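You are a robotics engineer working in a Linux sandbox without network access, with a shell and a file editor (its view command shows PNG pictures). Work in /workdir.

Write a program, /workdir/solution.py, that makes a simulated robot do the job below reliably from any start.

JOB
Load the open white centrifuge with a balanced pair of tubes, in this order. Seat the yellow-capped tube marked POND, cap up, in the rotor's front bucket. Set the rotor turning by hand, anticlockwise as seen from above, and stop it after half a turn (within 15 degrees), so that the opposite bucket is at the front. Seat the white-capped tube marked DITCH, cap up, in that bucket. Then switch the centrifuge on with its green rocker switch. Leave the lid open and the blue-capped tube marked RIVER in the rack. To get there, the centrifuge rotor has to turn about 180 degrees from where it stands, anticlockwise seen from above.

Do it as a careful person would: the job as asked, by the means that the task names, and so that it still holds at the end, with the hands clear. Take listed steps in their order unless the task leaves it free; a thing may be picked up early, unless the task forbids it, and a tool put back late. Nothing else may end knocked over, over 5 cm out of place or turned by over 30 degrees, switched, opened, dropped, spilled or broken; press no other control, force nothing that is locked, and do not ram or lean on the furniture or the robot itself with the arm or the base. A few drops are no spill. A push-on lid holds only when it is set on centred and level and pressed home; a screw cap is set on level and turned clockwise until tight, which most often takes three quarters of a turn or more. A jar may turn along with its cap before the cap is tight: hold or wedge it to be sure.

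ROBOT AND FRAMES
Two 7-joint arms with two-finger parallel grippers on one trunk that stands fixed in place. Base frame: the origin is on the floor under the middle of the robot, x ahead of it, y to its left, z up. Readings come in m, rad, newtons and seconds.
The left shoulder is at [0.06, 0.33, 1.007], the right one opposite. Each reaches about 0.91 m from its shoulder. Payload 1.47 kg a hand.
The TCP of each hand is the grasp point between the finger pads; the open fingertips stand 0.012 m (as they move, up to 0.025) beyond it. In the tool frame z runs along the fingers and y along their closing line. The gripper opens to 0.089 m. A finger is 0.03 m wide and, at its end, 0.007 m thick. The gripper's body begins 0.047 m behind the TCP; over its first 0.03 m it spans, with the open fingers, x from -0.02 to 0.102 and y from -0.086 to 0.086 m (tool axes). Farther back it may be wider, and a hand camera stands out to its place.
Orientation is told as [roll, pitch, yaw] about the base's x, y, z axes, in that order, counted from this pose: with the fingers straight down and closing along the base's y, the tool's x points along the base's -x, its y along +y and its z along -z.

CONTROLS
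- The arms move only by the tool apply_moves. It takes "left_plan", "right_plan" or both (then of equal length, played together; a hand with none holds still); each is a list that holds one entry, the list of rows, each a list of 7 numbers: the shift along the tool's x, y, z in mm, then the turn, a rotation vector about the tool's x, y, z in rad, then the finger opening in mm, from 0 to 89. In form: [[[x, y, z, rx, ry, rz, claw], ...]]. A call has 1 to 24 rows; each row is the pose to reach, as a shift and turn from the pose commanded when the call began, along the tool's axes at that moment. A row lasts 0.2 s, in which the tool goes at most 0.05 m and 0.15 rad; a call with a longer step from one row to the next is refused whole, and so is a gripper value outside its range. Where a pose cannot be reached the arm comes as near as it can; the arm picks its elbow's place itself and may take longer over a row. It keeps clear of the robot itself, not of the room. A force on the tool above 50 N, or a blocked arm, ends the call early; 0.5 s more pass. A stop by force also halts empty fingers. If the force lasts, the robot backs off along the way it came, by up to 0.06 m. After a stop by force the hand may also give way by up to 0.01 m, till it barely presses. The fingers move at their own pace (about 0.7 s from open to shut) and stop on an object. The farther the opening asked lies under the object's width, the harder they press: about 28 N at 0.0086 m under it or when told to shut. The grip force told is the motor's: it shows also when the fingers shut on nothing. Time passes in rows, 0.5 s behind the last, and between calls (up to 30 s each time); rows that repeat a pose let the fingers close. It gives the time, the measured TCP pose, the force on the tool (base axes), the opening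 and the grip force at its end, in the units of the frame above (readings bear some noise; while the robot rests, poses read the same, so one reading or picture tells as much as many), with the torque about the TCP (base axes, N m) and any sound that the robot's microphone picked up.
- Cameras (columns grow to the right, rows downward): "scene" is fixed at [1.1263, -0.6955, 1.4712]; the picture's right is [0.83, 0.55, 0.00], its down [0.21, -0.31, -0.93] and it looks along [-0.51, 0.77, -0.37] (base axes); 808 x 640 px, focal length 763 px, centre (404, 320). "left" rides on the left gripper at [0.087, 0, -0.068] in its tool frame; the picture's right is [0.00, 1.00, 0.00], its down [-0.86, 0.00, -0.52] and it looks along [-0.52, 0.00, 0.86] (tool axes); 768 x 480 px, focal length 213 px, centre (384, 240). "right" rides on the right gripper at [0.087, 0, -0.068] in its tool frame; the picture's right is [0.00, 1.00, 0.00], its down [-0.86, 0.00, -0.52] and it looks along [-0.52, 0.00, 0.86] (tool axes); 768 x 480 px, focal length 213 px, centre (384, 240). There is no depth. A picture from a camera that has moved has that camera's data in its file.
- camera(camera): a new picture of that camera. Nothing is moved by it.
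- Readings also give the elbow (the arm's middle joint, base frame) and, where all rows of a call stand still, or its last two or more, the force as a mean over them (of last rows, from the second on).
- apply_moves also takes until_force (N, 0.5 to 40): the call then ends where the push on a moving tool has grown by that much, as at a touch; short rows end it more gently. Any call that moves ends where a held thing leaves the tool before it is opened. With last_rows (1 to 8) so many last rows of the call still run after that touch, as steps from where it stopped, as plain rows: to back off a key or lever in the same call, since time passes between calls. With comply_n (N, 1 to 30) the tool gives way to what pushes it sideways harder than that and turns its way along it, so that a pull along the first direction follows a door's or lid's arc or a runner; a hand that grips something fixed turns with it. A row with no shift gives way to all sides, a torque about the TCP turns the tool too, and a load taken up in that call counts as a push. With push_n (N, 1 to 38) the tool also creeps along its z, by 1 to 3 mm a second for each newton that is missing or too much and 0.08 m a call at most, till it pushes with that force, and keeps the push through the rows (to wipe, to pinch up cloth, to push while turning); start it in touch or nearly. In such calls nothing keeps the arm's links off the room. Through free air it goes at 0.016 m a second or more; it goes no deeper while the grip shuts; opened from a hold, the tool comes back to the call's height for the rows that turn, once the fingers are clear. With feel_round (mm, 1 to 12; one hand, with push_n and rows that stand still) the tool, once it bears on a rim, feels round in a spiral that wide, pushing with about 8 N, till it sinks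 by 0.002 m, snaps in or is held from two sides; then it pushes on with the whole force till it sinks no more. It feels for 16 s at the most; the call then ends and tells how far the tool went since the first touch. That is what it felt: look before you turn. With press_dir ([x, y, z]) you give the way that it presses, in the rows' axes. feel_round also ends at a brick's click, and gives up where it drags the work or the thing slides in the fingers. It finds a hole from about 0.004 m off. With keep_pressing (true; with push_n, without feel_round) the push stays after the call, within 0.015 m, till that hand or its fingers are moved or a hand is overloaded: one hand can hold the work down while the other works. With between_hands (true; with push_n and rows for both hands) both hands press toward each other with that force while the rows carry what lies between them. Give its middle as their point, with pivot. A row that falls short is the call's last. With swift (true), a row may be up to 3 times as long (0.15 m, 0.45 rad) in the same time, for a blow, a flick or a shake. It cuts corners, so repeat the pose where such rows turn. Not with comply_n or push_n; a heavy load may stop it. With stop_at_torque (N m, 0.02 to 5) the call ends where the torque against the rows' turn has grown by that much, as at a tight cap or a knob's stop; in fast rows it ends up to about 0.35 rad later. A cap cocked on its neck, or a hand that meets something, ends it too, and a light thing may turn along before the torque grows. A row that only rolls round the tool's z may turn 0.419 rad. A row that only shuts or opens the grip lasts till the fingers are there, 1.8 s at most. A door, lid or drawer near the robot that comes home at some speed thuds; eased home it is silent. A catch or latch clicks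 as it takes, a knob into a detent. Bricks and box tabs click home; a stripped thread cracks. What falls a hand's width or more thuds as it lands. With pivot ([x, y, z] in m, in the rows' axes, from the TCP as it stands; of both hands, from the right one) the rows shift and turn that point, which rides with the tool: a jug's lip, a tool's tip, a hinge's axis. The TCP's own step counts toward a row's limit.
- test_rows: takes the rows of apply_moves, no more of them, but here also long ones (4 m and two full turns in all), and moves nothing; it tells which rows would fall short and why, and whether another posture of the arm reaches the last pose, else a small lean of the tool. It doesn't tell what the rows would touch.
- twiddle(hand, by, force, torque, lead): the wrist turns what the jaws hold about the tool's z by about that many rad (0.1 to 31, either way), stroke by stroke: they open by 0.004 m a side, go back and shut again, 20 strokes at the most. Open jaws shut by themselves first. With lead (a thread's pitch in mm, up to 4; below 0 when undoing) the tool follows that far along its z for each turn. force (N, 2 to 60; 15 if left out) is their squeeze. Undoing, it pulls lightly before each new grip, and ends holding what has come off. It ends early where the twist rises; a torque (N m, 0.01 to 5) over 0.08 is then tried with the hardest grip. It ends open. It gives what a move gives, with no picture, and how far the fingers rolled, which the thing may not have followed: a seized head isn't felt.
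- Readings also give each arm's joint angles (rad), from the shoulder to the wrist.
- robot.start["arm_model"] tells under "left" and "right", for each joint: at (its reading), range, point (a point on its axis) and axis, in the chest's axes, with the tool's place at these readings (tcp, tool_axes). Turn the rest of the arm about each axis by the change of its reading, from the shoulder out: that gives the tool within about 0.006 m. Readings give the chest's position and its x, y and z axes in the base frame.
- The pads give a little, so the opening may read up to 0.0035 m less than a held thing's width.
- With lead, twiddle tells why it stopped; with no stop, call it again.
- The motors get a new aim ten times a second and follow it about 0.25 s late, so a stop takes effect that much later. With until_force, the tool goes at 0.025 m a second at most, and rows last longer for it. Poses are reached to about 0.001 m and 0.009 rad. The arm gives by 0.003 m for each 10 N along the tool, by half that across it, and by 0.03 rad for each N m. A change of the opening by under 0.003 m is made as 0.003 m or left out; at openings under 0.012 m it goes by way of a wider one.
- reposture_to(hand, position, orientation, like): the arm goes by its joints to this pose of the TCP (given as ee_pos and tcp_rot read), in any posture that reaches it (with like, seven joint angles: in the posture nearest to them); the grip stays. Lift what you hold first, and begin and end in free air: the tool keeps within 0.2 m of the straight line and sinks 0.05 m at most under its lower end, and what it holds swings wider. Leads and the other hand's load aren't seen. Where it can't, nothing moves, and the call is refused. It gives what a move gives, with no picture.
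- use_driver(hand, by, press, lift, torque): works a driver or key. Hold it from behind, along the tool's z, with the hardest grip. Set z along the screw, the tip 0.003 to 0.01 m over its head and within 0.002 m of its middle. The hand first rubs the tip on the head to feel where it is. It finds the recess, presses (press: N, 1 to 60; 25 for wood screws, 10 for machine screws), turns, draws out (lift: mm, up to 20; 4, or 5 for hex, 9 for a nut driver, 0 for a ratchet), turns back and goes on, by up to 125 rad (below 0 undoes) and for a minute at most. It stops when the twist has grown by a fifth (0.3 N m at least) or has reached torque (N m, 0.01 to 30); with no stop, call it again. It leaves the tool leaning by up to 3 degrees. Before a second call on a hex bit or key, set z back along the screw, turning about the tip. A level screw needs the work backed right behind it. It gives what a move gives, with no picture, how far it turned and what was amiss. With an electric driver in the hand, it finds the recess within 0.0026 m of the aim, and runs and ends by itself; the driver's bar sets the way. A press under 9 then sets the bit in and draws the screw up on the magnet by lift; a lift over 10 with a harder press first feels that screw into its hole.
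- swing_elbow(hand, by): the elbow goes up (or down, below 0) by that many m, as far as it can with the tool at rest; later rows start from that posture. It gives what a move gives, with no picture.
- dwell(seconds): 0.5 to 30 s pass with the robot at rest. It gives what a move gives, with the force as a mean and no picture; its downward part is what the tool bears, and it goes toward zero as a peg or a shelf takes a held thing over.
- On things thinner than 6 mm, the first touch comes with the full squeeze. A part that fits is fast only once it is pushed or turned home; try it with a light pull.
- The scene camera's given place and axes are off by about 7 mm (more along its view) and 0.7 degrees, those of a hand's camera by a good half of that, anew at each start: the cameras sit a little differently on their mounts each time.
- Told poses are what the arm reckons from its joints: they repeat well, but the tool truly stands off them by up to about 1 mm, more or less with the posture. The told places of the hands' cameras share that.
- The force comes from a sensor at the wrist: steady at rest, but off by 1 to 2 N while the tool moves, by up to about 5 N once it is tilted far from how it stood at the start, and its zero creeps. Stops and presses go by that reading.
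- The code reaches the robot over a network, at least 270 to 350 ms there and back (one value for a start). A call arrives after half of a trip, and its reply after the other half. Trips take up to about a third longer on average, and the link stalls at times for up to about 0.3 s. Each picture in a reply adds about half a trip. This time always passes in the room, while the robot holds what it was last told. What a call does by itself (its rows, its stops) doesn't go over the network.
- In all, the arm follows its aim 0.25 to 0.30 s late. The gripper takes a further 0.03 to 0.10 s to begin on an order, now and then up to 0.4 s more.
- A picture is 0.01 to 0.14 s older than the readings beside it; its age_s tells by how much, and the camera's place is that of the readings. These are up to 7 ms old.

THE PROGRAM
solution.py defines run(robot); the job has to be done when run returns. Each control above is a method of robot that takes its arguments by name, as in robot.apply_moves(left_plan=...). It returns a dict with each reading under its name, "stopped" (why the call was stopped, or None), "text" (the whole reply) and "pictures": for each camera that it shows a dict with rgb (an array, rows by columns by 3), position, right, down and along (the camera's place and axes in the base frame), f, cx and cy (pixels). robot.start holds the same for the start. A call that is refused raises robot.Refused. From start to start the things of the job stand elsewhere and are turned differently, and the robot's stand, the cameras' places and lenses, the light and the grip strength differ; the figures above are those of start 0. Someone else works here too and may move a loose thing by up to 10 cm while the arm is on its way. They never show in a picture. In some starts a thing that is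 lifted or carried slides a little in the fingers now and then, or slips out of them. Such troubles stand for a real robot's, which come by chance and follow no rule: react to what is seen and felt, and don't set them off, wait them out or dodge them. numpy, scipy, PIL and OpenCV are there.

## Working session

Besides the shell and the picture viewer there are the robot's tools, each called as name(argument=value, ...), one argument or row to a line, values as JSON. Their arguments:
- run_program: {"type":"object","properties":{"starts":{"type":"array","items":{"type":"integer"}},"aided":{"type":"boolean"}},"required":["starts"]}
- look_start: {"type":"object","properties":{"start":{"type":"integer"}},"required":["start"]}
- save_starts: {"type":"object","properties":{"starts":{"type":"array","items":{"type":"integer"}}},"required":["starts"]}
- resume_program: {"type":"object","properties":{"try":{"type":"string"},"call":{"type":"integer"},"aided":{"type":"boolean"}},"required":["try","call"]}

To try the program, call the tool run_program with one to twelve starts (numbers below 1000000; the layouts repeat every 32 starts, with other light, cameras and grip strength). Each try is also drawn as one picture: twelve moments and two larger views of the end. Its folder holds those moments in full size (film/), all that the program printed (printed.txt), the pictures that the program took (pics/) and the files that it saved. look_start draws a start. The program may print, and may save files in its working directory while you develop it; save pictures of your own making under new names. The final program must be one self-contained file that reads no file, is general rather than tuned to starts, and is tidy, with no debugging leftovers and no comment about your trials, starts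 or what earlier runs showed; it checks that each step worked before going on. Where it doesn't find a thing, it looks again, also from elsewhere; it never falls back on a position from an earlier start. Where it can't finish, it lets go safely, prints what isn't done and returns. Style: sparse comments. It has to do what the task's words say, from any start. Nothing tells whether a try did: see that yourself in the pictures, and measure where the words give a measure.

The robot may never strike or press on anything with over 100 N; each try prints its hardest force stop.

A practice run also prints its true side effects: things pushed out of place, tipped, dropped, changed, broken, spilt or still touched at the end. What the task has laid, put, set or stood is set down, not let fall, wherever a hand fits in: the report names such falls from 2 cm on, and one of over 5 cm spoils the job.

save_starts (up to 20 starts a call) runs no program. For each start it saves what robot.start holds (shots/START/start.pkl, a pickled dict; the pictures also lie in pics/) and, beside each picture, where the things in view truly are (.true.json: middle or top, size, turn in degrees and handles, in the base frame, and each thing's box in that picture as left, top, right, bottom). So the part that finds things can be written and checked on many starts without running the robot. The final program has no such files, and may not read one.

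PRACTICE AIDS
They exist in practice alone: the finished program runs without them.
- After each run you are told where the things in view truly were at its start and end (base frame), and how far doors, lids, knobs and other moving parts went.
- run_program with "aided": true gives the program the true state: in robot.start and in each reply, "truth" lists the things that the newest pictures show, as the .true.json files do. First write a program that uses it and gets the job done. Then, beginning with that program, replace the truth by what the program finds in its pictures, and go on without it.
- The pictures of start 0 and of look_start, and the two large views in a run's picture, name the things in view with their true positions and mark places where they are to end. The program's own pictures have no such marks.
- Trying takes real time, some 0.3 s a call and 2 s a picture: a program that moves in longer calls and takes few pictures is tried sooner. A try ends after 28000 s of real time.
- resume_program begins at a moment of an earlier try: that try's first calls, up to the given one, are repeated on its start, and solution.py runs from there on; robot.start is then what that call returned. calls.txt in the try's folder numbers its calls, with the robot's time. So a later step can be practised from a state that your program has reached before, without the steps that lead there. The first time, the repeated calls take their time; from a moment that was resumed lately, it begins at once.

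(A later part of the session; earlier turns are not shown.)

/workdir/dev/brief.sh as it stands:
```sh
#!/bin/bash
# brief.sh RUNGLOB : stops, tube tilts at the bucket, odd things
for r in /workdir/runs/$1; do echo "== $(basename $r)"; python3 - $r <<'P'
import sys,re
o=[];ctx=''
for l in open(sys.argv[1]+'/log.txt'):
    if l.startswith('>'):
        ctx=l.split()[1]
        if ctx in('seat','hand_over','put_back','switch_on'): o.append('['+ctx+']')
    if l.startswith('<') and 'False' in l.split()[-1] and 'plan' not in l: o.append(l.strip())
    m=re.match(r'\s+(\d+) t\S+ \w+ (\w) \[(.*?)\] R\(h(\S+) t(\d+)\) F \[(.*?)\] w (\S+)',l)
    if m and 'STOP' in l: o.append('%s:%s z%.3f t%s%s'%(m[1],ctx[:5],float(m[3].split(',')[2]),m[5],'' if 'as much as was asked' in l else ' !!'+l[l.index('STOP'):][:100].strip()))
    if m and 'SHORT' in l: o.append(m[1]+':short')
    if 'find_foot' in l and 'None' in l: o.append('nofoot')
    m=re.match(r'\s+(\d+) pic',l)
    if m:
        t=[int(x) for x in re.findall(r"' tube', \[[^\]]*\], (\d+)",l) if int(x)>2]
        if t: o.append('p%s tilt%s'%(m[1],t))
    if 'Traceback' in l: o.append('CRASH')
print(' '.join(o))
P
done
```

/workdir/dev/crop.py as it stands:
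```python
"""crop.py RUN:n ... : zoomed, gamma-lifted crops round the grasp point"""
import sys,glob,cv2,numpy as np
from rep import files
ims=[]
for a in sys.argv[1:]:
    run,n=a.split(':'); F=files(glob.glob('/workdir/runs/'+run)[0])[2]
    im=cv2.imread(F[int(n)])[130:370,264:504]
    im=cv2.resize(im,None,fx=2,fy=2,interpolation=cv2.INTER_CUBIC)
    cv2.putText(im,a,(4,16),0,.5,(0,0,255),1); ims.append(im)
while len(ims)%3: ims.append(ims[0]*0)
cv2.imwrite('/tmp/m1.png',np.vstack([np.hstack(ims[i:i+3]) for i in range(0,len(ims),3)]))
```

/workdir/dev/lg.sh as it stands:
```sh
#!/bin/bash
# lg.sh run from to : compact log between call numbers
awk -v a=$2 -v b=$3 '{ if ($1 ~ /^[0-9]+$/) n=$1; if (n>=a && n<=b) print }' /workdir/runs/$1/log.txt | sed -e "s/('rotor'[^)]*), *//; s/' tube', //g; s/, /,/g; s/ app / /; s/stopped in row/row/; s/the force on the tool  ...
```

run_program(
  starts=[32,33,34,35,36,37,38,39,40,41,44,48],
  aided=true,
)

```text
start 32: the program ran to its end; ended at 199 s after 86 calls; force stops 0; side effects: none; picture: runs/023_start32/film.png
truly, at the start (base frame, m): centrifuge tube middle [0.64, -0.138, 0.973], turned -90.0 degrees; centrifuge rotor middle [0.89, 0.22, 1.041], turned to 0.0 degrees (shut 0.0, open 180.0); centrifuge tube middle [0.64, -0.222, 0.973], turned -90.0 degrees; centrifuge back bucket top [1.0, 0.22, 1.02], turned -90.0 degrees; centrifuge power switch middle [0.626, 0.055, 0.975], turned to -7.0 degrees (shut -7.0, open 7.0); centrifuge start button middle [0.618, 0.19, 0.968], slid to -0.0 (shut 0.0, open 0.004); centrifuge stop button middle [0.618, 0.13, 0.968], slid to -0.0 (shut 0.0, open 0.004); centrifuge time dial middle [0.612, 0.29, 0.972], turned to 0.0 degrees (shut 0.0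, open 180.0); centrifuge speed dial middle [0.62, 0.38, 0.978], turned to 0.0 degrees (shut 0.0, open 180.0)
truly, at the end (base frame, m): centrifuge tube middle [1.0, 0.218, 1.079], turned 97.0 degrees; centrifuge front bucket top [1.0, 0.218, 1.02], turned 89.0 degrees; centrifuge rotor middle [0.89, 0.22, 1.041], turned to 179.2 degrees (shut 0.0, open 180.0); centrifuge tube middle [0.78, 0.221, 1.079], turned -78.0 degrees; centrifuge power switch middle [0.626, 0.055, 0.975], turned to 7.0 degrees (shut -7.0, open 7.0)
truly, parts that move: centrifuge rotor turns from 0 (shut) to 180 (open) degrees: 0 at the start, 0 to 179.2 on the way, 179.2 at the end; centrifuge power switch turns from -7 (shut) to 7 (open) degrees: -7 at the start, -7 to 7 on the way, 7 at the end; centrifuge start button slides from 0 (shut) to 4 (open) mm: -0 at the start, -0 to -0 on the way, -0 at the end; centrifuge stop button slides from 0 (shut) to 4 (open) mm: -0 at the start, -0 to -0 on the way, -0 at the end; centrifuge time dial turns from 0 (shut) to 180 (open) degrees: 0 at the start, 0 to 0 on the way, 0 at the end; centrifuge speed dial turns from 0 (shut) to 180 (open) degrees: 0 at the start, 0 to 0 on the way, 0 at the end; centrifuge lid turns from 0 (shut) to 85 (open) degrees: 85 at the start, 85 to 85 on the way, 85 at the end; photometer wavelength dial turns from 0 (shut) to 240 (open) degrees: 0 at the start, 0 to 0 on the way, 0 at the end
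Done.

start 33: the program ran to its end; ended at 189 s after 87 calls; force stops 0; side effects: none; picture: runs/023_start33/film.png
truly, at the start (base frame, m): centrifuge tube middle [0.649, -0.109, 0.973], turned -90.0 degrees; centrifuge rotor middle [0.84, 0.22, 1.041], turned to 0.0 degrees (shut 0.0, open 180.0); centrifuge tube middle [0.649, -0.193, 0.973], turned -90.0 degrees; centrifuge back bucket top [0.95, 0.22, 1.02], turned -90.0 degrees; centrifuge power switch middle [0.576, 0.055, 0.975], turned to -7.0 degrees (shut -7.0, open 7.0); photometer read button middle [0.635, -0.53, 0.961], slid to -0.0 (shut 0.0, open 0.004); photometer zero button middle [0.635, -0.46, 0.961], slid to -0.0 (shut 0.0, open 0.004)
truly, at the end (base frame, m): centrifuge tube middle [0.949, 0.22, 1.079], turned 90.0 degrees; centrifuge front bucket top [0.95, 0.219, 1.02], turned 89.0 degrees; centrifuge rotor middle [0.84, 0.22, 1.041], turned to 179.4 degrees (shut 0.0, open 180.0); centrifuge tube middle [0.731, 0.22, 1.079], turned -79.0 degrees; centrifuge power switch middle [0.576, 0.055, 0.975], turned to 7.0 degrees (shut -7.0, open 7.0)
truly, parts that move: centrifuge rotor turns from 0 (shut) to 180 (open) degrees: 0 at the start, 0 to 179.4 on the way, 179.4 at the end; centrifuge power switch turns from -7 (shut) to 7 (open) degrees: -7 at the start, -7 to 7 on the way, 7 at the end; photometer read button slides from 0 (shut) to 4 (open) mm: -0 at the start, -0 to -0 on the way, -0 at the end; photometer zero button slides from 0 (shut) to 4 (open) mm: -0 at the start, -0 to -0 on the way, -0 at the end; centrifuge speed dial turns from 0 (shut) to 180 (open) degrees: 0 at the start, 0 to 0 on the way, 0 at the end; centrifuge time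 dial turns from 0 (shut) to 180 (open) degrees: 0 at the start, 0 to 0 on the way, 0 at the end; centrifuge start button slides from 0 (shut) to 4 (open) mm: -0 at the start, -0 to -0 on the way, -0 at the end; photometer wavelength dial turns from 0 (shut) to 240 (open) degrees: 0 at the start, 0 to 0 on the way, 0 at the end
Done.

start 34: the program ran to its end; ended at 188 s after 84 calls; force stops 0; side effects: none; picture: runs/023_start34/film.png
truly, at the start (base frame, m): centrifuge tube middle [0.598, -0.109, 0.973], turned -90.0 degrees; centrifuge rotor middle [0.89, 0.22, 1.041], turned to 0.0 degrees (shut 0.0, open 180.0); centrifuge tube middle [0.598, -0.193, 0.973], turned -90.0 degrees; centrifuge back bucket top [1.0, 0.22, 1.02], turned -90.0 degrees; centrifuge power switch middle [0.626, 0.055, 0.975], turned to -7.0 degrees (shut -7.0, open 7.0); centrifuge tube middle [0.598, -0.067, 0.973], turned -90.0 degrees; tube rack middle [0.598, -0.13, 0.935], turned -90.0 degrees; centrifuge stop button middle [0.618, 0.13, 0.968], slid to -0.0 (shut 0.0, open 0.004); centrifuge start button middle [0.618, 0.19, 0.968], slid to -0.0 (shut 0.0, open 0.004); centrifuge time dial middle [0.612, 0.29, 0.972], turned to 0.0 degrees (shut 0.0, open 180.0); centrifuge speed dial middle [0.62, 0.38, 0.978], turned to 0.0 degrees (shut 0.0, open 180.0)
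truly, at the end (base frame, m): centrifuge tube middle [1.0, 0.219, 1.079], turned 90.0 degrees; centrifuge front bucket top [1.0, 0.219, 1.02], turned 89.0 degrees; centrifuge rotor middle [0.89, 0.22, 1.041], turned to 179.5 degrees (shut 0.0, open 180.0); centrifuge tube middle [0.78, 0.221, 1.079], turned -89.0 degrees; centrifuge power switch middle [0.626, 0.055, 0.975], turned to 7.0 degrees (shut -7.0, open 7.0)
truly, parts that move: centrifuge rotor turns from 0 (shut) to 180 (open) degrees: 0 at the start, -0.1 to 179.5 on the way, 179.5 at the end; centrifuge power switch turns from -7 (shut) to 7 (open) degrees: -7 at the start, -7 to 7 on the way, 7 at the end; centrifuge stop button slides from 0 (shut) to 4 (open) mm: -0 at the start, -0 to -0 on the way, -0 at the end; centrifuge start button slides from 0 (shut) to 4 (open) mm: -0 at the start, -0 to -0 on the way, -0 at the end; centrifuge time dial turns from 0 (shut) to 180 (open) degrees: 0 at the start, 0 to 0 on the way, 0 at the end; centrifuge speed dial turns from 0 (shut) to 180 (open) degrees: 0 at the start, 0 to 0 on the way, 0 at the end; centrifuge lid turns from 0 (shut) to 85 (open) degrees: 85 at the start, 85 to 85 on the way, 85 at the end; photometer wavelength dial turns from 0 (shut) to 240 (open) degrees: 0 at the start, 0 to 0 on the way, 0 at the end
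Done.

start 35: the program ran to its end; ended at 191 s after 89 calls; force stops 0; side effects: none; picture: runs/023_start35/film.png
truly, at the start (base frame, m): centrifuge tube middle [0.59, -0.101, 0.973], turned -90.0 degrees; centrifuge rotor middle [0.84, 0.27, 1.041], turned to 0.0 degrees (shut 0.0, open 180.0); centrifuge tube middle [0.59, -0.185, 0.973], turned -90.0 degrees; centrifuge back bucket top [0.95, 0.27, 1.02], turned -90.0 degrees; centrifuge power switch middle [0.576, 0.105, 0.975], turned to -7.0 degrees (shut -7.0, open 7.0); centrifuge tube middle [0.59, -0.059, 0.973], turned -90.0 degrees; tube rack middle [0.59, -0.122, 0.935], turned -90.0 degrees; centrifuge stop button middle [0.568, 0.18, 0.968], slid to -0.0 (shut 0.0, open 0.004); centrifuge start button middle [0.568, 0.24, 0.968], slid to -0.0 (shut 0.0, open 0.004); centrifuge time dial middle [0.562, 0.34, 0.972], turned to 0.0 degrees (shut 0.0, open 180.0); photometer wavelength dial middle [0.643, -0.305, 0.975], turned to 0.0 degrees (shut 0.0, open 240.0); centrifuge speed dial middle [0.57, 0.43, 0.978], turned to 0.0 degrees (shut 0.0, open 180.0)
truly, at the end (base frame, m): centrifuge tube middle [0.949, 0.267, 1.079], turned 90.0 degrees; centrifuge front bucket top [0.95, 0.268, 1.02], turned 89.0 degrees; centrifuge rotor middle [0.84, 0.27, 1.041], turned to 179.0 degrees (shut 0.0, open 180.0); centrifuge tube middle [0.731, 0.273, 1.079], turned -89.0 degrees; centrifuge power switch middle [0.576, 0.105, 0.975], turned to 7.0 degrees (shut -7.0, open 7.0)
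truly, parts that move: centrifuge rotor turns from 0 (shut) to 180 (open) degrees: 0 at the start, -0.2 to 179.1 on the way, 179 at the end; centrifuge power switch turns from -7 (shut) to 7 (open) degrees: -7 at the start, -7 to 7 on the way, 7 at the end; centrifuge stop button slides from 0 (shut) to 4 (open) mm: -0 at the start, -0 to -0 on the way, -0 at the end; centrifuge start button slides from 0 (shut) to 4 (open) mm: -0 at the start, -0 to -0 on the way, -0 at the end; centrifuge time dial turns from 0 (shut) to 180 (open) degrees: 0 at the start, 0 to 0 on the way, 0 at the end; photometer wavelength dial turns from 0 (shut) to 240 (open) degrees: 0 at the start, 0 to 0 on the way, 0 at the end; centrifuge speed dial turns from 0 (shut) to 180 (open) degrees: 0 at the start, 0 to 0 on the way, 0 at the end; centrifuge lid turns from 0 (shut) to 85 (open) degrees: 85 at the start, 85 to 85 on the way, 85 at the end
Done.

start 36: the program ran to its end; ended at 187 s after 88 calls; force stops 0; side effects: none; picture: runs/023_start36/film.png
truly, at the start (base frame, m): centrifuge tube middle [0.769, -0.059, 0.973], turned -90.0 degrees; centrifuge front bucket top [0.73, 0.27, 1.02], turned -90.0 degrees; centrifuge rotor middle [0.84, 0.27, 1.041], turned to 0.0 degrees (shut 0.0, open 180.0); centrifuge tube middle [0.769, -0.143, 0.973], turned -90.0 degrees; centrifuge back bucket top [0.95, 0.27, 1.02], turned -90.0 degrees; centrifuge power switch middle [0.576, 0.105, 0.975], turned to -7.0 degrees (shut -7.0, open 7.0); centrifuge stop button middle [0.568, 0.18, 0.968], slid to -0.0 (shut 0.0, open 0.004); centrifuge start button middle [0.568, 0.24, 0.968], slid to -0.0 (shut 0.0, open 0.004)
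truly, at the end (base frame, m): centrifuge tube middle [0.95, 0.267, 1.079], turned 82.0 degrees; centrifuge front bucket top [0.95, 0.268, 1.02], turned 89.0 degrees; centrifuge rotor middle [0.84, 0.27, 1.041], turned to 179.1 degrees (shut 0.0, open 180.0); centrifuge tube middle [0.73, 0.272, 1.079], turned -51.0 degrees; centrifuge back bucket top [0.73, 0.272, 1.02], turned 89.0 degrees; centrifuge power switch middle [0.576, 0.105, 0.975], turned to 7.0 degrees (shut -7.0, open 7.0)
truly, parts that move: centrifuge rotor turns from 0 (shut) to 180 (open) degrees: 0 at the start, 0 to 179.1 on the way, 179.1 at the end; centrifuge power switch turns from -7 (shut) to 7 (open) degrees: -7 at the start, -7 to 7 on the way, 7 at the end; centrifuge stop button slides from 0 (shut) to 4 (open) mm: -0 at the start, -0 to -0 on the way, -0 at the end; centrifuge start button slides from 0 (shut) to 4 (open) mm: -0 at the start, -0 to -0 on the way, -0 at the end; centrifuge time dial turns from 0 (shut) to 180 (open) degrees: 0 at the start, 0 to 0 on the way, 0 at the end; centrifuge speed dial turns from 0 (shut) to 180 (open) degrees: 0 at the start, 0 to 0 on the way, 0 at the end; photometer wavelength dial turns from 0 (shut) to 240 (open) degrees: 0 at the start, 0 to 0 on the way, 0 at the end; centrifuge lid turns from 0 (shut) to 85 (open) degrees: 85 at the start, 85 to 85 on the way, 85 at the end
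Done.

start 37: the program ran to its end; ended at 195 s after 87 calls; force stops 0; side effects: none; picture: runs/023_start37/film.png
truly, at the start (base frame, m): centrifuge tube middle [0.323, -0.406, 0.973], turned -135.0 degrees; centrifuge rotor middle [0.785, -0.403, 1.041], turned to 0.0 degrees (shut 0.0, open 180.0); centrifuge tube middle [0.264, -0.466, 0.973], turned -135.0 degrees; centrifuge back bucket top [0.863, -0.48, 1.02], turned -135.0 degrees; centrifuge power switch middle [0.482, -0.333, 0.975], turned to -7.0 degrees (shut -7.0, open 7.0); centrifuge tube middle [0.353, -0.377, 0.973], turned -135.0 degrees; tube rack middle [0.308, -0.421, 0.935], turned -135.0 degrees; centrifuge start button middle [0.572, -0.232, 0.968], slid to -0.0 (shut 0.0, open 0.004); centrifuge stop button middle [0.529, -0.274, 0.968], slid to -0.0 (shut 0.0, open 0.004); centrifuge time dial middle [0.638, -0.157, 0.972], turned to 0.0 degrees (shut 0.0, open 180.0); photometer wavelength dial middle [0.239, -0.67, 0.975], turned to 0.0 degrees (shut 0.0, open 240.0)
truly, at the end (base frame, m): centrifuge tube middle [0.86, -0.48, 1.079], turned 6.0 degrees; centrifuge front bucket top [0.861, -0.482, 1.02], turned 44.0 degrees; centrifuge rotor middle [0.785, -0.403, 1.041], turned to 178.8 degrees (shut 0.0, open 180.0); centrifuge tube middle [0.71, -0.323, 1.079], turned -80.0 degrees; centrifuge back bucket top [0.709, -0.323, 1.02], turned 44.0 degrees; centrifuge power switch middle [0.481, -0.333, 0.975], turned to 7.0 degrees (shut -7.0, open 7.0); photometer lid middle [0.319, -0.815, 1.049], turned to -0.0 degrees (shut 0.0, open 100.0); photometer wavelength dial middle [0.239, -0.67, 0.975], turned to 0.0 degrees (shut 0.0, open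 240.0); centrifuge tube middle [0.353, -0.377, 0.973], turned -135.0 degrees
truly, parts that move: centrifuge rotor turns from 0 (shut) to 180 (open) degrees: 0 at the start, -0.1 to 178.8 on the way, 178.8 at the end; centrifuge power switch turns from -7 (shut) to 7 (open) degrees: -7 at the start, -7 to 7 on the way, 7 at the end; centrifuge start button slides from 0 (shut) to 4 (open) mm: -0 at the start, -0 to -0 on the way, -0 at the end; centrifuge stop button slides from 0 (shut) to 4 (open) mm: -0 at the start, -0 to -0 on the way, -0 at the end; centrifuge time dial turns from 0 (shut) to 180 (open) degrees: 0 at the start, 0 to 0 on the way, 0 at the end; photometer wavelength dial turns from 0 (shut) to 240 (open) degrees: 0 at the start, 0 to 0 on the way, 0 at the end; centrifuge speed dial turns from 0 (shut) to 180 (open) degrees: 0 at the start, 0 to 0 on the way, 0 at the end; centrifuge lid turns from 0 (shut) to 85 (open) degrees: 85 at the start, 85 to 85 on the way, 85 at the end
Done.

start 38: the program ran to its end; ended at 185 s after 87 calls; force stops 0; side effects: none; picture: runs/023_start38/film.png
truly, at the start (base frame, m): centrifuge tube middle [0.628, -0.159, 0.973], turned -90.0 degrees; centrifuge rotor middle [0.84, 0.17, 1.041], turned to 0.0 degrees (shut 0.0, open 180.0); centrifuge tube middle [0.628, -0.243, 0.973], turned -90.0 degrees; centrifuge back bucket top [0.95, 0.17, 1.02], turned -90.0 degrees; centrifuge power switch middle [0.576, 0.005, 0.975], turned to -7.0 degrees (shut -7.0, open 7.0); photometer read button middle [0.635, -0.58, 0.961], slid to -0.0 (shut 0.0, open 0.004); photometer power switch middle [0.646, -0.67, 0.97], turned to 7.0 degrees (shut -7.0, open 7.0); photometer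 zero button middle [0.635, -0.51, 0.961], slid to -0.0 (shut 0.0, open 0.004); cuvette middle [0.59, -0.796, 0.939], turned -90.0 degrees; centrifuge start button middle [0.568, 0.14, 0.968], slid to -0.0 (shut 0.0, open 0.004); cuvette middle [0.59, -0.832, 0.939], turned -90.0 degrees; photometer wavelength dial middle [0.643, -0.405, 0.975], turned to 0.0 degrees (shut 0.0, open 240.0); centrifuge time dial middle [0.562, 0.24, 0.972], turned to 0.0 degrees (shut 0.0, open 180.0); centrifuge stop button middle [0.568, 0.08, 0.968], slid to -0.0 (shut 0.0, open 0.004); cuvette middle [0.59, -0.868, 0.939], turned -90.0 degrees; cuvette rack middle [0.59, -0.85, 0.921], turned -90.0 degrees
truly, at the end (base frame, m): centrifuge tube middle [0.949, 0.169, 1.079], turned 91.0 degrees; centrifuge front bucket top [0.95, 0.169, 1.02], turned 89.0 degrees; centrifuge rotor middle [0.84, 0.17, 1.041], turned to 179.4 degrees (shut 0.0, open 180.0); centrifuge tube middle [0.731, 0.172, 1.079], turned -74.0 degrees; centrifuge power switch middle [0.576, 0.005, 0.975], turned to 7.0 degrees (shut -7.0, open 7.0)
truly, parts that move: centrifuge rotor turns from 0 (shut) to 180 (open) degrees: 0 at the start, 0 to 179.4 on the way, 179.4 at the end; centrifuge power switch turns from -7 (shut) to 7 (open) degrees: -7 at the start, -7 to 7 on the way, 7 at the end; photometer read button slides from 0 (shut) to 4 (open) mm: -0 at the start, -0 to -0 on the way, -0 at the end; photometer power switch turns from -7 (shut) to 7 (open) degrees: 7 at the start, 7 to 7 on the way, 7 at the end; photometer zero button slides from 0 (shut) to 4 (open) mm: -0 at the start, -0 to -0 on the way, -0 at the end; centrifuge start button slides from 0 (shut) to 4 (open) mm: -0 at the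 start, -0 to -0 on the way, -0 at the end; photometer wavelength dial turns from 0 (shut) to 240 (open) degrees: 0 at the start, 0 to 0 on the way, 0 at the end; centrifuge time dial turns from 0 (shut) to 180 (open) degrees: 0 at the start, 0 to 0 on the way, 0 at the end
Done.

start 39: the program ran to its end; ended at 196 s after 85 calls; force stops 0; side effects: none; picture: runs/023_start39/film.png
truly, at the start (base frame, m): centrifuge tube middle [0.484, 0.259, 0.973], turned -45.0 degrees; centrifuge front bucket top [0.396, 0.636, 1.02], turned -45.0 degrees; centrifuge rotor middle [0.474, 0.714, 1.041], turned to 0.0 degrees (shut 0.0, open 180.0); centrifuge tube middle [0.543, 0.199, 0.973], turned -45.0 degrees; centrifuge back bucket top [0.552, 0.792, 1.02], turned -45.0 degrees; centrifuge power switch middle [0.404, 0.411, 0.975], turned to -7.0 degrees (shut -7.0, open 7.0); centrifuge tube middle [0.454, 0.288, 0.973], turned -45.0 degrees; centrifuge stop button middle [0.345, 0.458, 0.968], slid to -0.0 (shut 0.0, open 0.004); centrifuge start button middle [0.303, 0.501, 0.968], slid to -0.0 (shut 0.0, open 0.004); tube rack middle [0.499, 0.244, 0.935], turned -45.0 degrees; centrifuge time dial middle [0.228, 0.567, 0.972], turned to 0.0 degrees (shut 0.0, open 180.0)
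truly, at the end (base frame, m): centrifuge tube middle [0.553, 0.79, 1.079], turned 133.0 degrees; centrifuge front bucket top [0.553, 0.79, 1.02], turned 134.0 degrees; centrifuge rotor middle [0.474, 0.714, 1.041], turned to 178.9 degrees (shut 0.0, open 180.0); centrifuge tube middle [0.395, 0.639, 1.079], turned -45.0 degrees; centrifuge back bucket top [0.395, 0.638, 1.02], turned 134.0 degrees; centrifuge power switch middle [0.404, 0.41, 0.975], turned to 7.0 degrees (shut -7.0, open 7.0); centrifuge start button middle [0.303, 0.501, 0.968], slid to -0.0 (shut 0.0, open 0.004); centrifuge time dial middle [0.228, 0.567, 0.972], turned to 0.0 degrees (shut 0.0, open 180.0); centrifuge stop button middle [0.345, 0.458, 0.968], slid to -0.0 (shut 0.0, open 0.004); centrifuge lid middle [0.644, 0.884, 1.323], turned to 85.0 degrees (shut 0.0, open 85.0); centrifuge speed dial middle [0.17, 0.636, 0.978], turned to 0.0 degrees (shut 0.0, open 180.0)
truly, parts that move: centrifuge rotor turns from 0 (shut) to 180 (open) degrees: 0 at the start, 0 to 178.9 on the way, 178.9 at the end; centrifuge power switch turns from -7 (shut) to 7 (open) degrees: -7 at the start, -7 to 7 on the way, 7 at the end; centrifuge stop button slides from 0 (shut) to 4 (open) mm: -0 at the start, -0 to -0 on the way, -0 at the end; centrifuge start button slides from 0 (shut) to 4 (open) mm: -0 at the start, -0 to -0 on the way, -0 at the end; centrifuge time dial turns from 0 (shut) to 180 (open) degrees: 0 at the start, 0 to 0 on the way, 0 at the end; centrifuge lid turns from 0 (shut) to 85 (open) degrees: 85 at the start, 85 to 85 on the way, 85 at the end; centrifuge speed dial turns from 0 (shut) to 180 (open) degrees: 0 at the start, 0 to 0 on the way, 0 at the end; photometer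 wavelength dial turns from 0 (shut) to 240 (open) degrees: 0 at the start, 0 to 0 on the way, 0 at the end
Done.

start 40: the program ran to its end; ended at 234 s after 108 calls; force stops 0; side effects: none; picture: runs/023_start40/film.png
truly, at the start (base frame, m): centrifuge tube middle [0.777, -0.109, 0.973], turned -90.0 degrees; centrifuge rotor middle [0.84, 0.22, 1.041], turned to 0.0 degrees (shut 0.0, open 180.0); centrifuge tube middle [0.777, -0.193, 0.973], turned -90.0 degrees; centrifuge back bucket top [0.95, 0.22, 1.02], turned -90.0 degrees; centrifuge power switch middle [0.576, 0.055, 0.975], turned to -7.0 degrees (shut -7.0, open 7.0); centrifuge start button middle [0.568, 0.19, 0.968], slid to -0.0 (shut 0.0, open 0.004); centrifuge stop button middle [0.568, 0.13, 0.968], slid to -0.0 (shut 0.0, open 0.004); centrifuge time dial middle [0.562, 0.29, 0.972], turned to 0.0 degrees (shut 0.0, open 180.0); centrifuge speed dial middle [0.57, 0.38, 0.978], turned to 0.0 degrees (shut 0.0, open 180.0); photometer wavelength dial middle [0.643, -0.355, 0.975], turned to 0.0 degrees (shut 0.0, open 240.0)
truly, at the end (base frame, m): centrifuge tube middle [0.949, 0.218, 1.079], turned 94.0 degrees; centrifuge front bucket top [0.95, 0.218, 1.02], turned 89.0 degrees; centrifuge rotor middle [0.84, 0.22, 1.041], turned to 178.8 degrees (shut 0.0, open 180.0); centrifuge tube middle [0.73, 0.222, 1.079], turned 55.0 degrees; centrifuge power switch middle [0.576, 0.055, 0.975], turned to 7.0 degrees (shut -7.0, open 7.0)
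truly, parts that move: centrifuge rotor turns from 0 (shut) to 180 (open) degrees: 0 at the start, -0.4 to 178.8 on the way, 178.8 at the end; centrifuge power switch turns from -7 (shut) to 7 (open) degrees: -7 at the start, -7 to 7 on the way, 7 at the end; centrifuge start button slides from 0 (shut) to 4 (open) mm: -0 at the start, -0 to -0 on the way, -0 at the end; centrifuge stop button slides from 0 (shut) to 4 (open) mm: -0 at the start, -0 to -0 on the way, -0 at the end; centrifuge time dial turns from 0 (shut) to 180 (open) degrees: 0 at the start, 0 to 0 on the way, 0 at the end; centrifuge speed dial turns from 0 (shut) to 180 (open) degrees: 0 at the start, 0 to 0 on the way, 0 at the end; photometer wavelength dial turns from 0 (shut) to 240 (open) degrees: 0 at the start, 0 to 0 on the way, 0 at the end; centrifuge lid turns from 0 (shut) to 85 (open) degrees: 85 at the start, 85 to 85 on the way, 85 at the end
Done.

start 41: the program ran to its end; ended at 154 s after 76 calls; force stops 0; side effects: none; picture: runs/023_start41/film.png
truly, at the start (base frame, m): centrifuge tube middle [0.745, -0.109, 0.973], turned -90.0 degrees; centrifuge rotor middle [0.89, 0.22, 1.041], turned to 0.0 degrees (shut 0.0, open 180.0); centrifuge tube middle [0.745, -0.193, 0.973], turned -90.0 degrees; centrifuge back bucket top [1.0, 0.22, 1.02], turned -90.0 degrees; centrifuge power switch middle [0.626, 0.055, 0.975], turned to -7.0 degrees (shut -7.0, open 7.0); centrifuge start button middle [0.618, 0.19, 0.968], slid to -0.0 (shut 0.0, open 0.004); photometer read button middle [0.685, -0.53, 0.961], slid to -0.0 (shut 0.0, open 0.004); photometer power switch middle [0.696, -0.62, 0.97], turned to 7.0 degrees (shut -7.0, open 7.0);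 centrifuge time dial middle [0.612, 0.29, 0.972], turned to 0.0 degrees (shut 0.0, open 180.0); centrifuge stop button middle [0.618, 0.13, 0.968], slid to -0.0 (shut 0.0, open 0.004); cuvette middle [0.64, -0.746, 0.939], turned -90.0 degrees; photometer zero button middle [0.685, -0.46, 0.961], slid to -0.0 (shut 0.0, open 0.004); cuvette middle [0.64, -0.782, 0.939], turned -90.0 degrees; centrifuge speed dial middle [0.62, 0.38, 0.978], turned to 0.0 degrees (shut 0.0, open 180.0); cuvette middle [0.64, -0.818, 0.939], turned -90.0 degrees
truly, at the end (base frame, m): centrifuge front bucket top [0.78, 0.222, 1.02], turned -91.0 degrees; centrifuge rotor middle [0.89, 0.22, 1.041], turned to -1.0 degrees (shut 0.0, open 180.0); centrifuge tube middle [0.745, -0.193, 0.973], turned -90.0 degrees; centrifuge back bucket top [1.0, 0.218, 1.02], turned -91.0 degrees; centrifuge power switch middle [0.626, 0.055, 0.975], turned to -7.0 degrees (shut -7.0, open 7.0)
truly, parts that move: centrifuge rotor turns from 0 (shut) to 180 (open) degrees: 0 at the start, -1.3 to 0 on the way, -1 at the end; centrifuge power switch turns from -7 (shut) to 7 (open) degrees: -7 at the start, -7 to -7 on the way, -7 at the end; centrifuge start button slides from 0 (shut) to 4 (open) mm: -0 at the start, -0 to -0 on the way, -0 at the end; photometer read button slides from 0 (shut) to 4 (open) mm: -0 at the start, -0 to -0 on the way, -0 at the end; photometer power switch turns from -7 (shut) to 7 (open) degrees: 7 at the start, 7 to 7 on the way, 7 at the end; centrifuge time dial turns from 0 (shut) to 180 (open) degrees: 0 at the start, 0 to 0 on the way, 0 at the end; centrifuge stop button slides from 0 (shut) to 4 (open) mm: -0 at the start, -0 to -0 on the way, -0 at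 the end; photometer zero button slides from 0 (shut) to 4 (open) mm: -0 at the start, -0 to -0 on the way, -0 at the end
Stopped: the yellow tube could not be taken from the rack. Not done: seat the yellow tube; turn the rotor by half a turn; seat the white tube; check the load; switch the centrifuge on.

start 44: the program ran to its end; ended at 198 s after 89 calls; force stops 0; side effects: none; picture: runs/023_start44/film.png
truly, at the start (base frame, m): centrifuge tube middle [0.59, -0.109, 0.973], turned -90.0 degrees; centrifuge front bucket top [0.78, 0.22, 1.02], turned -90.0 degrees; centrifuge rotor middle [0.89, 0.22, 1.041], turned to 0.0 degrees (shut 0.0, open 180.0); centrifuge tube middle [0.59, -0.193, 0.973], turned -90.0 degrees; centrifuge back bucket top [1.0, 0.22, 1.02], turned -90.0 degrees; centrifuge power switch middle [0.626, 0.055, 0.975], turned to -7.0 degrees (shut -7.0, open 7.0); centrifuge tube middle [0.59, -0.067, 0.973], turned -90.0 degrees; tube rack middle [0.59, -0.13, 0.935], turned -90.0 degrees; centrifuge stop button middle [0.618, 0.13, 0.968], slid to -0.0 (shut 0.0, open 0.004); centrifuge start button middle [0.618, 0.19, 0.968], slid to -0.0 (shut 0.0, open 0.004)
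truly, at the end (base frame, m): centrifuge tube middle [1.003, 0.219, 1.079], turned 98.0 degrees; centrifuge front bucket top [1.0, 0.219, 1.02], turned 89.0 degrees; centrifuge rotor middle [0.89, 0.22, 1.041], turned to 179.2 degrees (shut 0.0, open 180.0); centrifuge tube middle [0.78, 0.222, 1.079], turned -81.0 degrees; centrifuge back bucket top [0.78, 0.221, 1.02], turned 89.0 degrees; centrifuge power switch middle [0.626, 0.055, 0.975], turned to 7.0 degrees (shut -7.0, open 7.0)
truly, parts that move: centrifuge rotor turns from 0 (shut) to 180 (open) degrees: 0 at the start, 0 to 179.2 on the way, 179.2 at the end; centrifuge power switch turns from -7 (shut) to 7 (open) degrees: -7 at the start, -7 to 7 on the way, 7 at the end; centrifuge stop button slides from 0 (shut) to 4 (open) mm: -0 at the start, -0 to -0 on the way, -0 at the end; centrifuge start button slides from 0 (shut) to 4 (open) mm: -0 at the start, -0 to -0 on the way, -0 at the end; centrifuge speed dial turns from 0 (shut) to 180 (open) degrees: 0 at the start, 0 to 0 on the way, 0 at the end; centrifuge time dial turns from 0 (shut) to 180 (open) degrees: 0 at the start, 0 to 0 on the way, 0 at the end; centrifuge lid turns from 0 (shut) to 85 (open) degrees: 85 at the start, 85 to 85 on the way, 85 at the end; photometer wavelength dial turns from 0 (shut) to 240 (open) degrees: 0 at the start, 0 to 0 on the way, 0 at the end
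Done.

start 48: the program ran to its end; ended at 281 s after 128 calls; force stops 0; side effects: none; picture: runs/023_start48/film.png
truly, at the start (base frame, m): centrifuge tube middle [0.775, -0.159, 0.973], turned -90.0 degrees; centrifuge rotor middle [0.84, 0.17, 1.041], turned to 0.0 degrees (shut 0.0, open 180.0); centrifuge tube middle [0.775, -0.243, 0.973], turned -90.0 degrees; centrifuge back bucket top [0.95, 0.17, 1.02], turned -90.0 degrees; centrifuge power switch middle [0.576, 0.005, 0.975], turned to -7.0 degrees (shut -7.0, open 7.0); centrifuge start button middle [0.568, 0.14, 0.968], slid to -0.0 (shut 0.0, open 0.004); centrifuge time dial middle [0.562, 0.24, 0.972], turned to 0.0 degrees (shut 0.0, open 180.0); centrifuge stop button middle [0.568, 0.08, 0.968], slid to -0.0 (shut 0.0, open 0.004); centrifuge speed dial middle [0.57, 0.33, 0.978], turned to 0.0 degrees (shut 0.0, open 180.0); photometer wavelength dial middle [0.643, -0.405, 0.975], turned to 0.0 degrees (shut 0.0, open 240.0)
truly, at the end (base frame, m): centrifuge tube middle [0.95, 0.168, 1.079], turned -127.0 degrees; centrifuge front bucket top [0.95, 0.168, 1.02], turned 89.0 degrees; centrifuge rotor middle [0.84, 0.17, 1.041], turned to 179.1 degrees (shut 0.0, open 180.0); centrifuge tube middle [0.731, 0.173, 1.079], turned 54.0 degrees; centrifuge power switch middle [0.576, 0.005, 0.975], turned to 7.0 degrees (shut -7.0, open 7.0)
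truly, parts that move: centrifuge rotor turns from 0 (shut) to 180 (open) degrees: 0 at the start, 0 to 179.1 on the way, 179.1 at the end; centrifuge power switch turns from -7 (shut) to 7 (open) degrees: -7 at the start, -7 to 7 on the way, 7 at the end; centrifuge start button slides from 0 (shut) to 4 (open) mm: -0 at the start, -0 to -0 on the way, -0 at the end; centrifuge time dial turns from 0 (shut) to 180 (open) degrees: 0 at the start, 0 to 0 on the way, 0 at the end; centrifuge stop button slides from 0 (shut) to 4 (open) mm: -0 at the start, -0 to -0 on the way, -0 at the end; centrifuge speed dial turns from 0 (shut) to 180 (open) degrees: 0 at the start, 0 to 0 on the way, 0 at the end; photometer wavelength dial turns from 0 (shut) to 240 (open) degrees: 0 at the start, 0 to 0 on the way, 0 at the end; centrifuge lid turns from 0 (shut) to 85 (open) degrees: 85 at the start, 85 to 85 on the way, 85 at the end
Done.
```

```bash
cd /workdir/dev; ./brief.sh '023_*' | paste - - | cut -c1-260; ./lg.sh 023_start41 15 62 200 | grep -v "mount_err\|find_cap.*None\|find_rotor" | sed 's/ q \[.*e \[[^]]*\]//' | cut -c1-150
```

```text
== 023_start32	[seat] 22:lower z1.111 t64 [seat] 69:lower z1.111 t64 [switch_on]
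== 023_start33	[seat] 23:lower z1.111 t64 [seat] 70:lower z1.111 t64 [switch_on]
== 023_start34	[seat] 21:lower z1.110 t64 [seat] 67:lower z1.109 t64 [switch_on]
== 023_start35	[seat] 21:lower z1.111 t64 [seat] nofoot 70:lower z1.110 t64 [switch_on]
== 023_start36	[seat] 22:lower z1.111 t64 [seat] p65 tilt[20] p67 tilt[3] 69:lower z1.124 t82 [switch_on]
== 023_start37	[seat] 22:lower z1.114 t31 [seat] 68:lower z1.111 t64 [switch_on]
== 023_start38	[seat] 22:lower z1.109 t64 [seat] 69:lower z1.111 t64 [switch_on]
== 023_start39	[seat] 21:lower z1.109 t64 [seat] 66:lower z1.109 t64 [switch_on]
== 023_start40	[seat] 23:lower z1.111 t64 [seat] [hand_over] nofoot 89:lower z1.111 t64 [switch_on]
== 023_start41	[seat] p19 tilt[21] nofoot p21 tilt[21] nofoot p23 tilt[21] nofoot p25 tilt[21] nofoot p27 tilt[21] nofoot 29:lower z1.159 t63 30:lower z1.155 t64 31:lower z1.145 t64 p33 tilt[23] nofoot 35:lower z1.152 t64 36:lower z1.146 t64 37:lower z1.145 t6
== 023_start44	[seat] 21:lower z1.109 t64 [seat] p64 tilt[4] 70:lower z1.112 t68 [switch_on]
== 023_start48	[seat] [hand_over] nofoot 41:lower z1.112 t64 [seat] [hand_over] 108:lower z1.111 t64 [switch_on]
 15 pic left [([0.745,-0.109,0.973],0),([0.745,-0.193,0.973],0),([0.745,-0.067,0.973],0)]
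 find_cap (yellow) -> [0.7467,-0.1087,1.0309]
 16 t32.9 l [0.7398,-0.1078,1.0046] R(h-6 t64) F [-0.2,0.0,0.1] w 0.0156 
< take True
 17 t34.8 l [0.7392,-0.1079,1.0747] R(h-6 t64) F [0.3,-0.3,-0.4] w 0.0156 
> lower_in (left,yellow,fn,0.0650,0.0025)
 18 t39.5 l [0.774,0.2191,1.1932] R(h0 t64) F [0.0,0.2,-0.3] w 0.0156 
 19 pic left [([0.779,0.219,1.155],21),([0.745,-0.193,0.973],0),([0.745,-0.067,0.973],0)]
 find_cap (yellow) -> [0.7959,0.2196,1.2148]
 find_foot () -> None
 20 t41.6 l [0.7707,0.22,1.1991] R(h0 t64) F [-0.1,-0.2,0.0] w 0.0156 
 21 pic left [([0.775,0.219,1.16],21),([0.745,-0.193,0.973],0),([0.745,-0.067,0.973],0)]
 find_cap (yellow) -> [0.7925,0.2195,1.219]
 find_foot () -> None
 22 t44.4 l [0.7551,0.227,1.1987] R(h0 t64) F [0.0,-0.1,-0.2] w 0.0156 
 23 pic left [([0.76,0.227,1.16],21),([0.745,-0.193,0.973],0),([0.745,-0.067,0.973],0)]
 find_cap (yellow) -> [0.7777,0.2273,1.2183]
 find_foot () -> None
 24 t47.1 l [0.7547,0.2116,1.1999] R(h0 t64) F [0.0,0.0,-0.2] w 0.0156 
 25 pic left [([0.759,0.212,1.161],21),([0.745,-0.193,0.973],0),([0.745,-0.067,0.973],0)]
 find_cap (yellow) -> [0.7773,0.2119,1.2193]
 find_foot () -> None
 26 t49.3 l [0.77,0.2198,1.2005] R(h0 t64) F [0.0,0.0,-0.2] w 0.0156 
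 27 pic left [([0.775,0.22,1.162],21),([0.745,-0.193,0.973],0),([0.745,-0.067,0.973],0)]
 find_cap (yellow) -> [0.7925,0.22,1.2197]
 find_foot () -> None
 28 t51.4 l [0.759,0.2184,1.1948] R(h0 t64) F [0.2,-0.4,-0.1] w 0.0156 
 29 t55.0 l [0.7594,0.2187,1.1592] R(h0 t63) F [-1.1,-0.6,0.6] w 0.0156 STOP row 12 (left hand): until
 30 t58.3 l [0.7584,0.2204,1.1549] R(h0 t64) F [-0.3,-0.5,-0.3] w 0.0156 STOP row 12 (left hand): until
 31 t61.9 l [0.7553,0.2186,1.1451] R(h0 t64) F [-1.3,-0.5,0.3] w 0.0156 STOP row 14 (left hand): until
 32 t63.8 l [0.7559,0.2193,1.2006] R(h0 t64) F [0.6,0.1,-0.1] w 0.0156 
 33 pic left [([0.759,0.219,1.163],23),([0.745,-0.193,0.973],0),([0.745,-0.067,0.973],0)]
 find_cap (yellow) -> [0.7789,0.2192,1.2197]
 find_foot () -> None
 34 t66.0 l [0.7592,0.2197,1.1943] R(h0 t64) F [0.0,-0.2,-0.2] w 0.0156 
 35 t69.9 l [0.7585,0.2197,1.1524] R(h-0 t64) F [-0.8,-0.4,0.1] w 0.0156 STOP row 14 (left hand): until
 36 t73.3 l [0.757,0.2185,1.146] R(h0 t64) F [-0.3,-0.4,0.1] w 0.0156 STOP row 13 (left hand): until
 37 t76.6 l [0.7557,0.2206,1.145] R(h0 t63) F [0.0,-0.1,-0.2] w 0.0156 STOP row 12 (left hand): until
 38 t78.6 l [0.7559,0.2194,1.1998] R(h0 t63) F [0.1,-0.6,0.0] w 0.0156 
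 39 pic left [([0.758,0.22,1.163],25),([0.745,-0.193,0.973],0),([0.745,-0.067,0.973],0)]
 find_cap (yellow) -> [0.779,0.2203,1.2187]
 find_foot () -> None
 40 t80.6 l [0.7594,0.216,1.1957] R(h-0 t64) F [-0.1,-0.1,0.1] w 0.0156 
 41 t81.7 l [0.7593,0.2143,1.1943] R(h0 t64) F [-0.2,-0.4,-0.2] w 0.0156 
 42 t85.8 l [0.7595,0.2149,1.1464] R(h0 t63) F [-0.1,-0.2,-0.1] w 0.0156 STOP row 14 (left hand): until
 43 t89.7 l [0.7565,0.2147,1.1393] R(h0 t64) F [-1.7,-0.7,0.4] w 0.0156 STOP row 14 (left hand): until
 44 t93.3 l [0.7552,0.215,1.1367] R(h0 t64) F [-1.3,-1.0,0.2] w 0.0156 STOP row 14 (left hand): until
 45 t95.5 l [0.7562,0.216,1.2014] R(h0 t64) F [0.1,-0.1,-0.1] w 0.0156 
 46 pic left [([0.758,0.216,1.164],25),([0.745,-0.193,0.973],0),([0.745,-0.067,0.973],0)]
 find_cap (yellow) -> [0.7793,0.2162,1.2202]
 find_foot () -> None
 47 t97.4 l [0.7605,0.2236,1.195] R(h0 t63) F [-0.1,-0.4,-0.2] w 0.0156 
 48 t98.5 l [0.7614,0.2256,1.1942] R(h0 t64) F [0.0,-0.1,-0.1] w 0.0156 
 49 t102.4 l [0.7608,0.2241,1.1528] R(h0 t63) F [-0.6,0.0,0.2] w 0.0156 STOP row 14 (left hand): until
 50 t105.6 l [0.7598,0.2252,1.1509] R(h0 t64) F [0.0,-0.4,-0.3] w 0.0156 STOP row 12 (left hand): until
 51 t109.4 l [0.7562,0.224,1.1426] R(h0 t64) F [-0.2,0.3,-0.1] w 0.0156 STOP row 14 (left hand): until
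 52 t111.3 l [0.7565,0.2243,1.2004] R(h0 t64) F [0.1,-0.2,0.0] w 0.0156 
 53 pic left [([0.758,0.224,1.163],26),([0.745,-0.193,0.973],0),([0.745,-0.067,0.973],0)]
 find_cap (yellow) -> [0.7799,0.2243,1.219]
 find_foot () -> None
 54 t113.4 l [0.7559,0.2216,1.1953] R(h0 t64) F [0.0,-0.1,0.0] w 0.0156 
 55 t117.7 l [0.7555,0.22,1.1406] R(h0 t64) F [-0.1,-0.3,-0.2] w 0.0156 STOP row 15 (left hand): until
 56 t121.8 l [0.7512,0.222,1.1327] R(h0 t63) F [-2.1,-0.4,0.8] w 0.0156 STOP row 16 (left hand): until
 57 t125.4 l [0.7517,0.2208,1.1335] R(h0 t64) F [-2.3,-0.9,0.3] w 0.0156 STOP row 14 (left hand): until
< lower_in True
 58 t127.1 l [0.7534,0.2213,1.1335] R(h0 t64) F [0.0,0.0,0.0] w 0.0436 
 59 t129.1 l [0.7531,0.2215,1.1995] R(h0 t64) F [-0.2,-0.4,-0.5] w 0.0436 
 60 t130.8 l [0.7569,0.2196,1.2016] R(h0 t50) F [-0.1,-0.2,0.1] w 0.0888 
 61 pic left [([0.73,0.221,1.019],89),([0.745,-0.193,0.973],0),([0.745,-0.067,0.973],0)]
 62 t133.7 l [0.7321,0.2376,1.2329] R(h0 t50) F [-0.1,0.0,-0.1] w 0.0888 
```

```bash
cd /workdir/dev; python3 crop.py 023_start41:19 023_start41:21 023_start41:23 023_start41:33 023_start36:65 023_start36:67; ./lg.sh 023_start36 63 70 200 | grep -v "mount_err\|find_rotor" | sed 's/ q \[.*e \[[^]]*\]//' | cut -c1-150
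```

```text
 63 t134.4 l [0.7646,-0.1384,1.0735] R(h-25 t64) F [0.3,-0.3,-0.4] w 0.0156 
> lower_in (left,white,fn,0.0650,0.0018)
 64 t139.7 l [0.7258,0.2741,1.1942] R(h-0 t64) F [-0.2,-0.1,0.2] w 0.0156 
 65 pic left [([0.95,0.267,1.079],0),([0.731,0.272,1.156],20),([0.769,-0.017,0.973],0)]
 find_cap (white) -> [0.7473,0.2741,1.213]
 find_foot () -> [0.7122,0.2747,1.1004]
 66 t142.7 l [0.7168,0.2746,1.1888] R(h0 t81) F [-0.1,-0.1,0.0] w 0.0156 
 67 pic left [([0.95,0.267,1.079],0),([0.733,0.273,1.154],3),([0.769,-0.017,0.973],0)]
 find_cap (white) -> None
 find_cap (white) -> [0.7357,0.2755,1.2128]
 find_foot () -> [0.7311,0.2746,1.0948]
 68 t144.7 l [0.7152,0.2732,1.1882] R(h-0 t82) F [0.2,-0.2,-0.1] w 0.0156 
 69 t149.4 l [0.7143,0.2738,1.1236] R(h0 t82) F [0.4,-0.3,1.8] w 0.0156 STOP row 17 (left hand): until
< lower_in True
 70 t151.1 l [0.7143,0.2738,1.1236] R(h0 t82) F [-0.1,-0.2,0.2] w 0.0436 
```

View /tmp/m1.png

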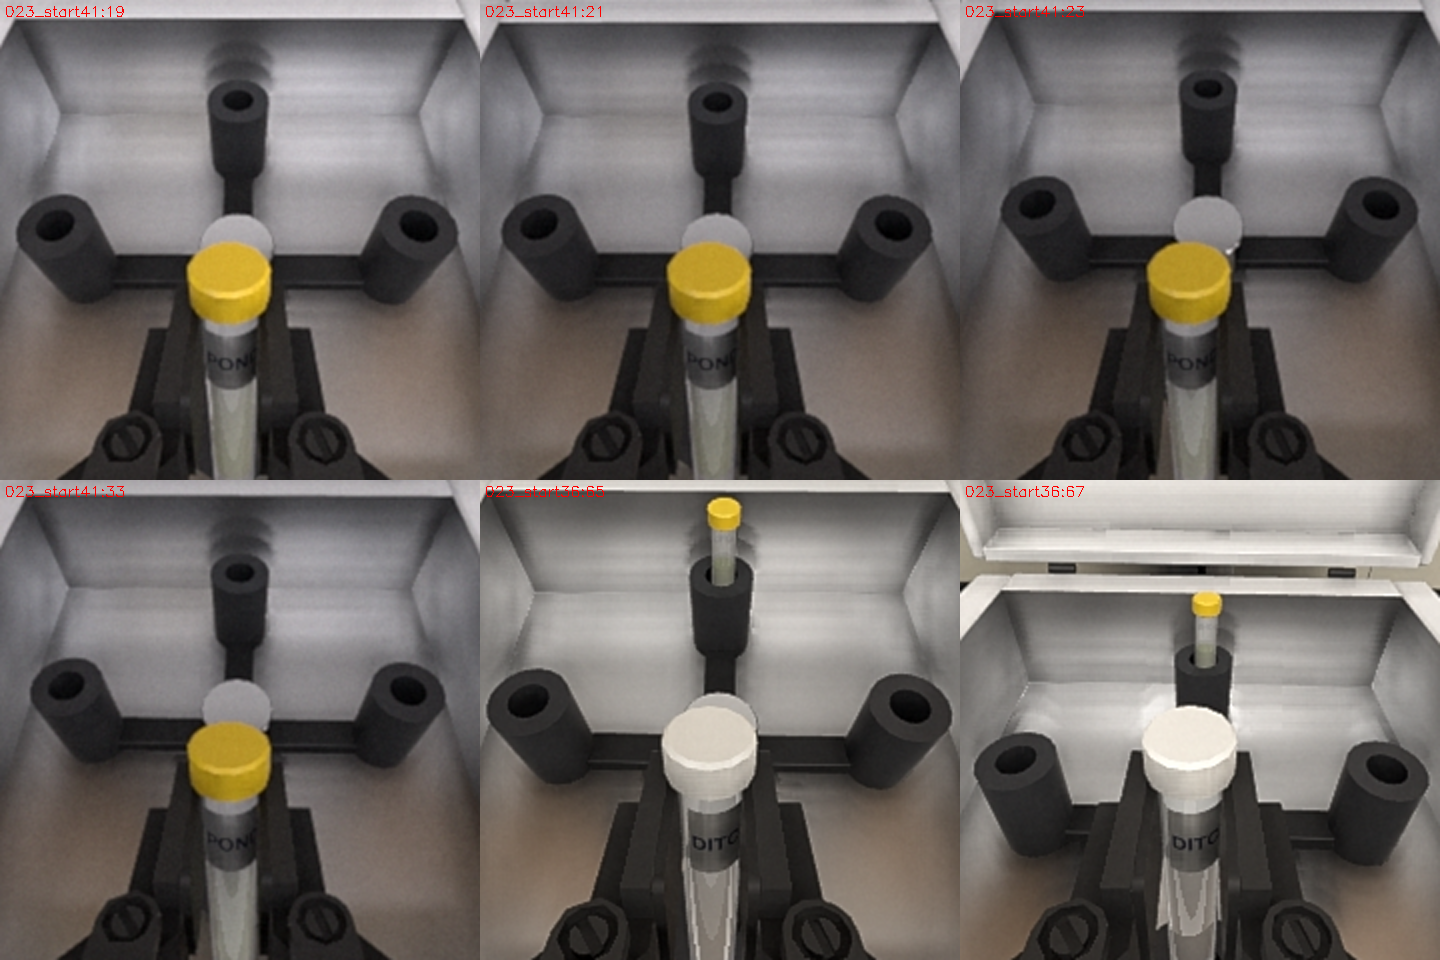

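```bash
cd /workdir/dev; sed -e 's/\[130:370,264:504\]/[300:460,304:464]/; s/fx=2,fy=2/fx=3,fy=3/' crop.py > crop2.py; python3 crop2.py 023_start41:19 023_start41:21 023_start41:23 023_start41:33 023_start36:65 023_start36:67
```

```text
(no output)
```

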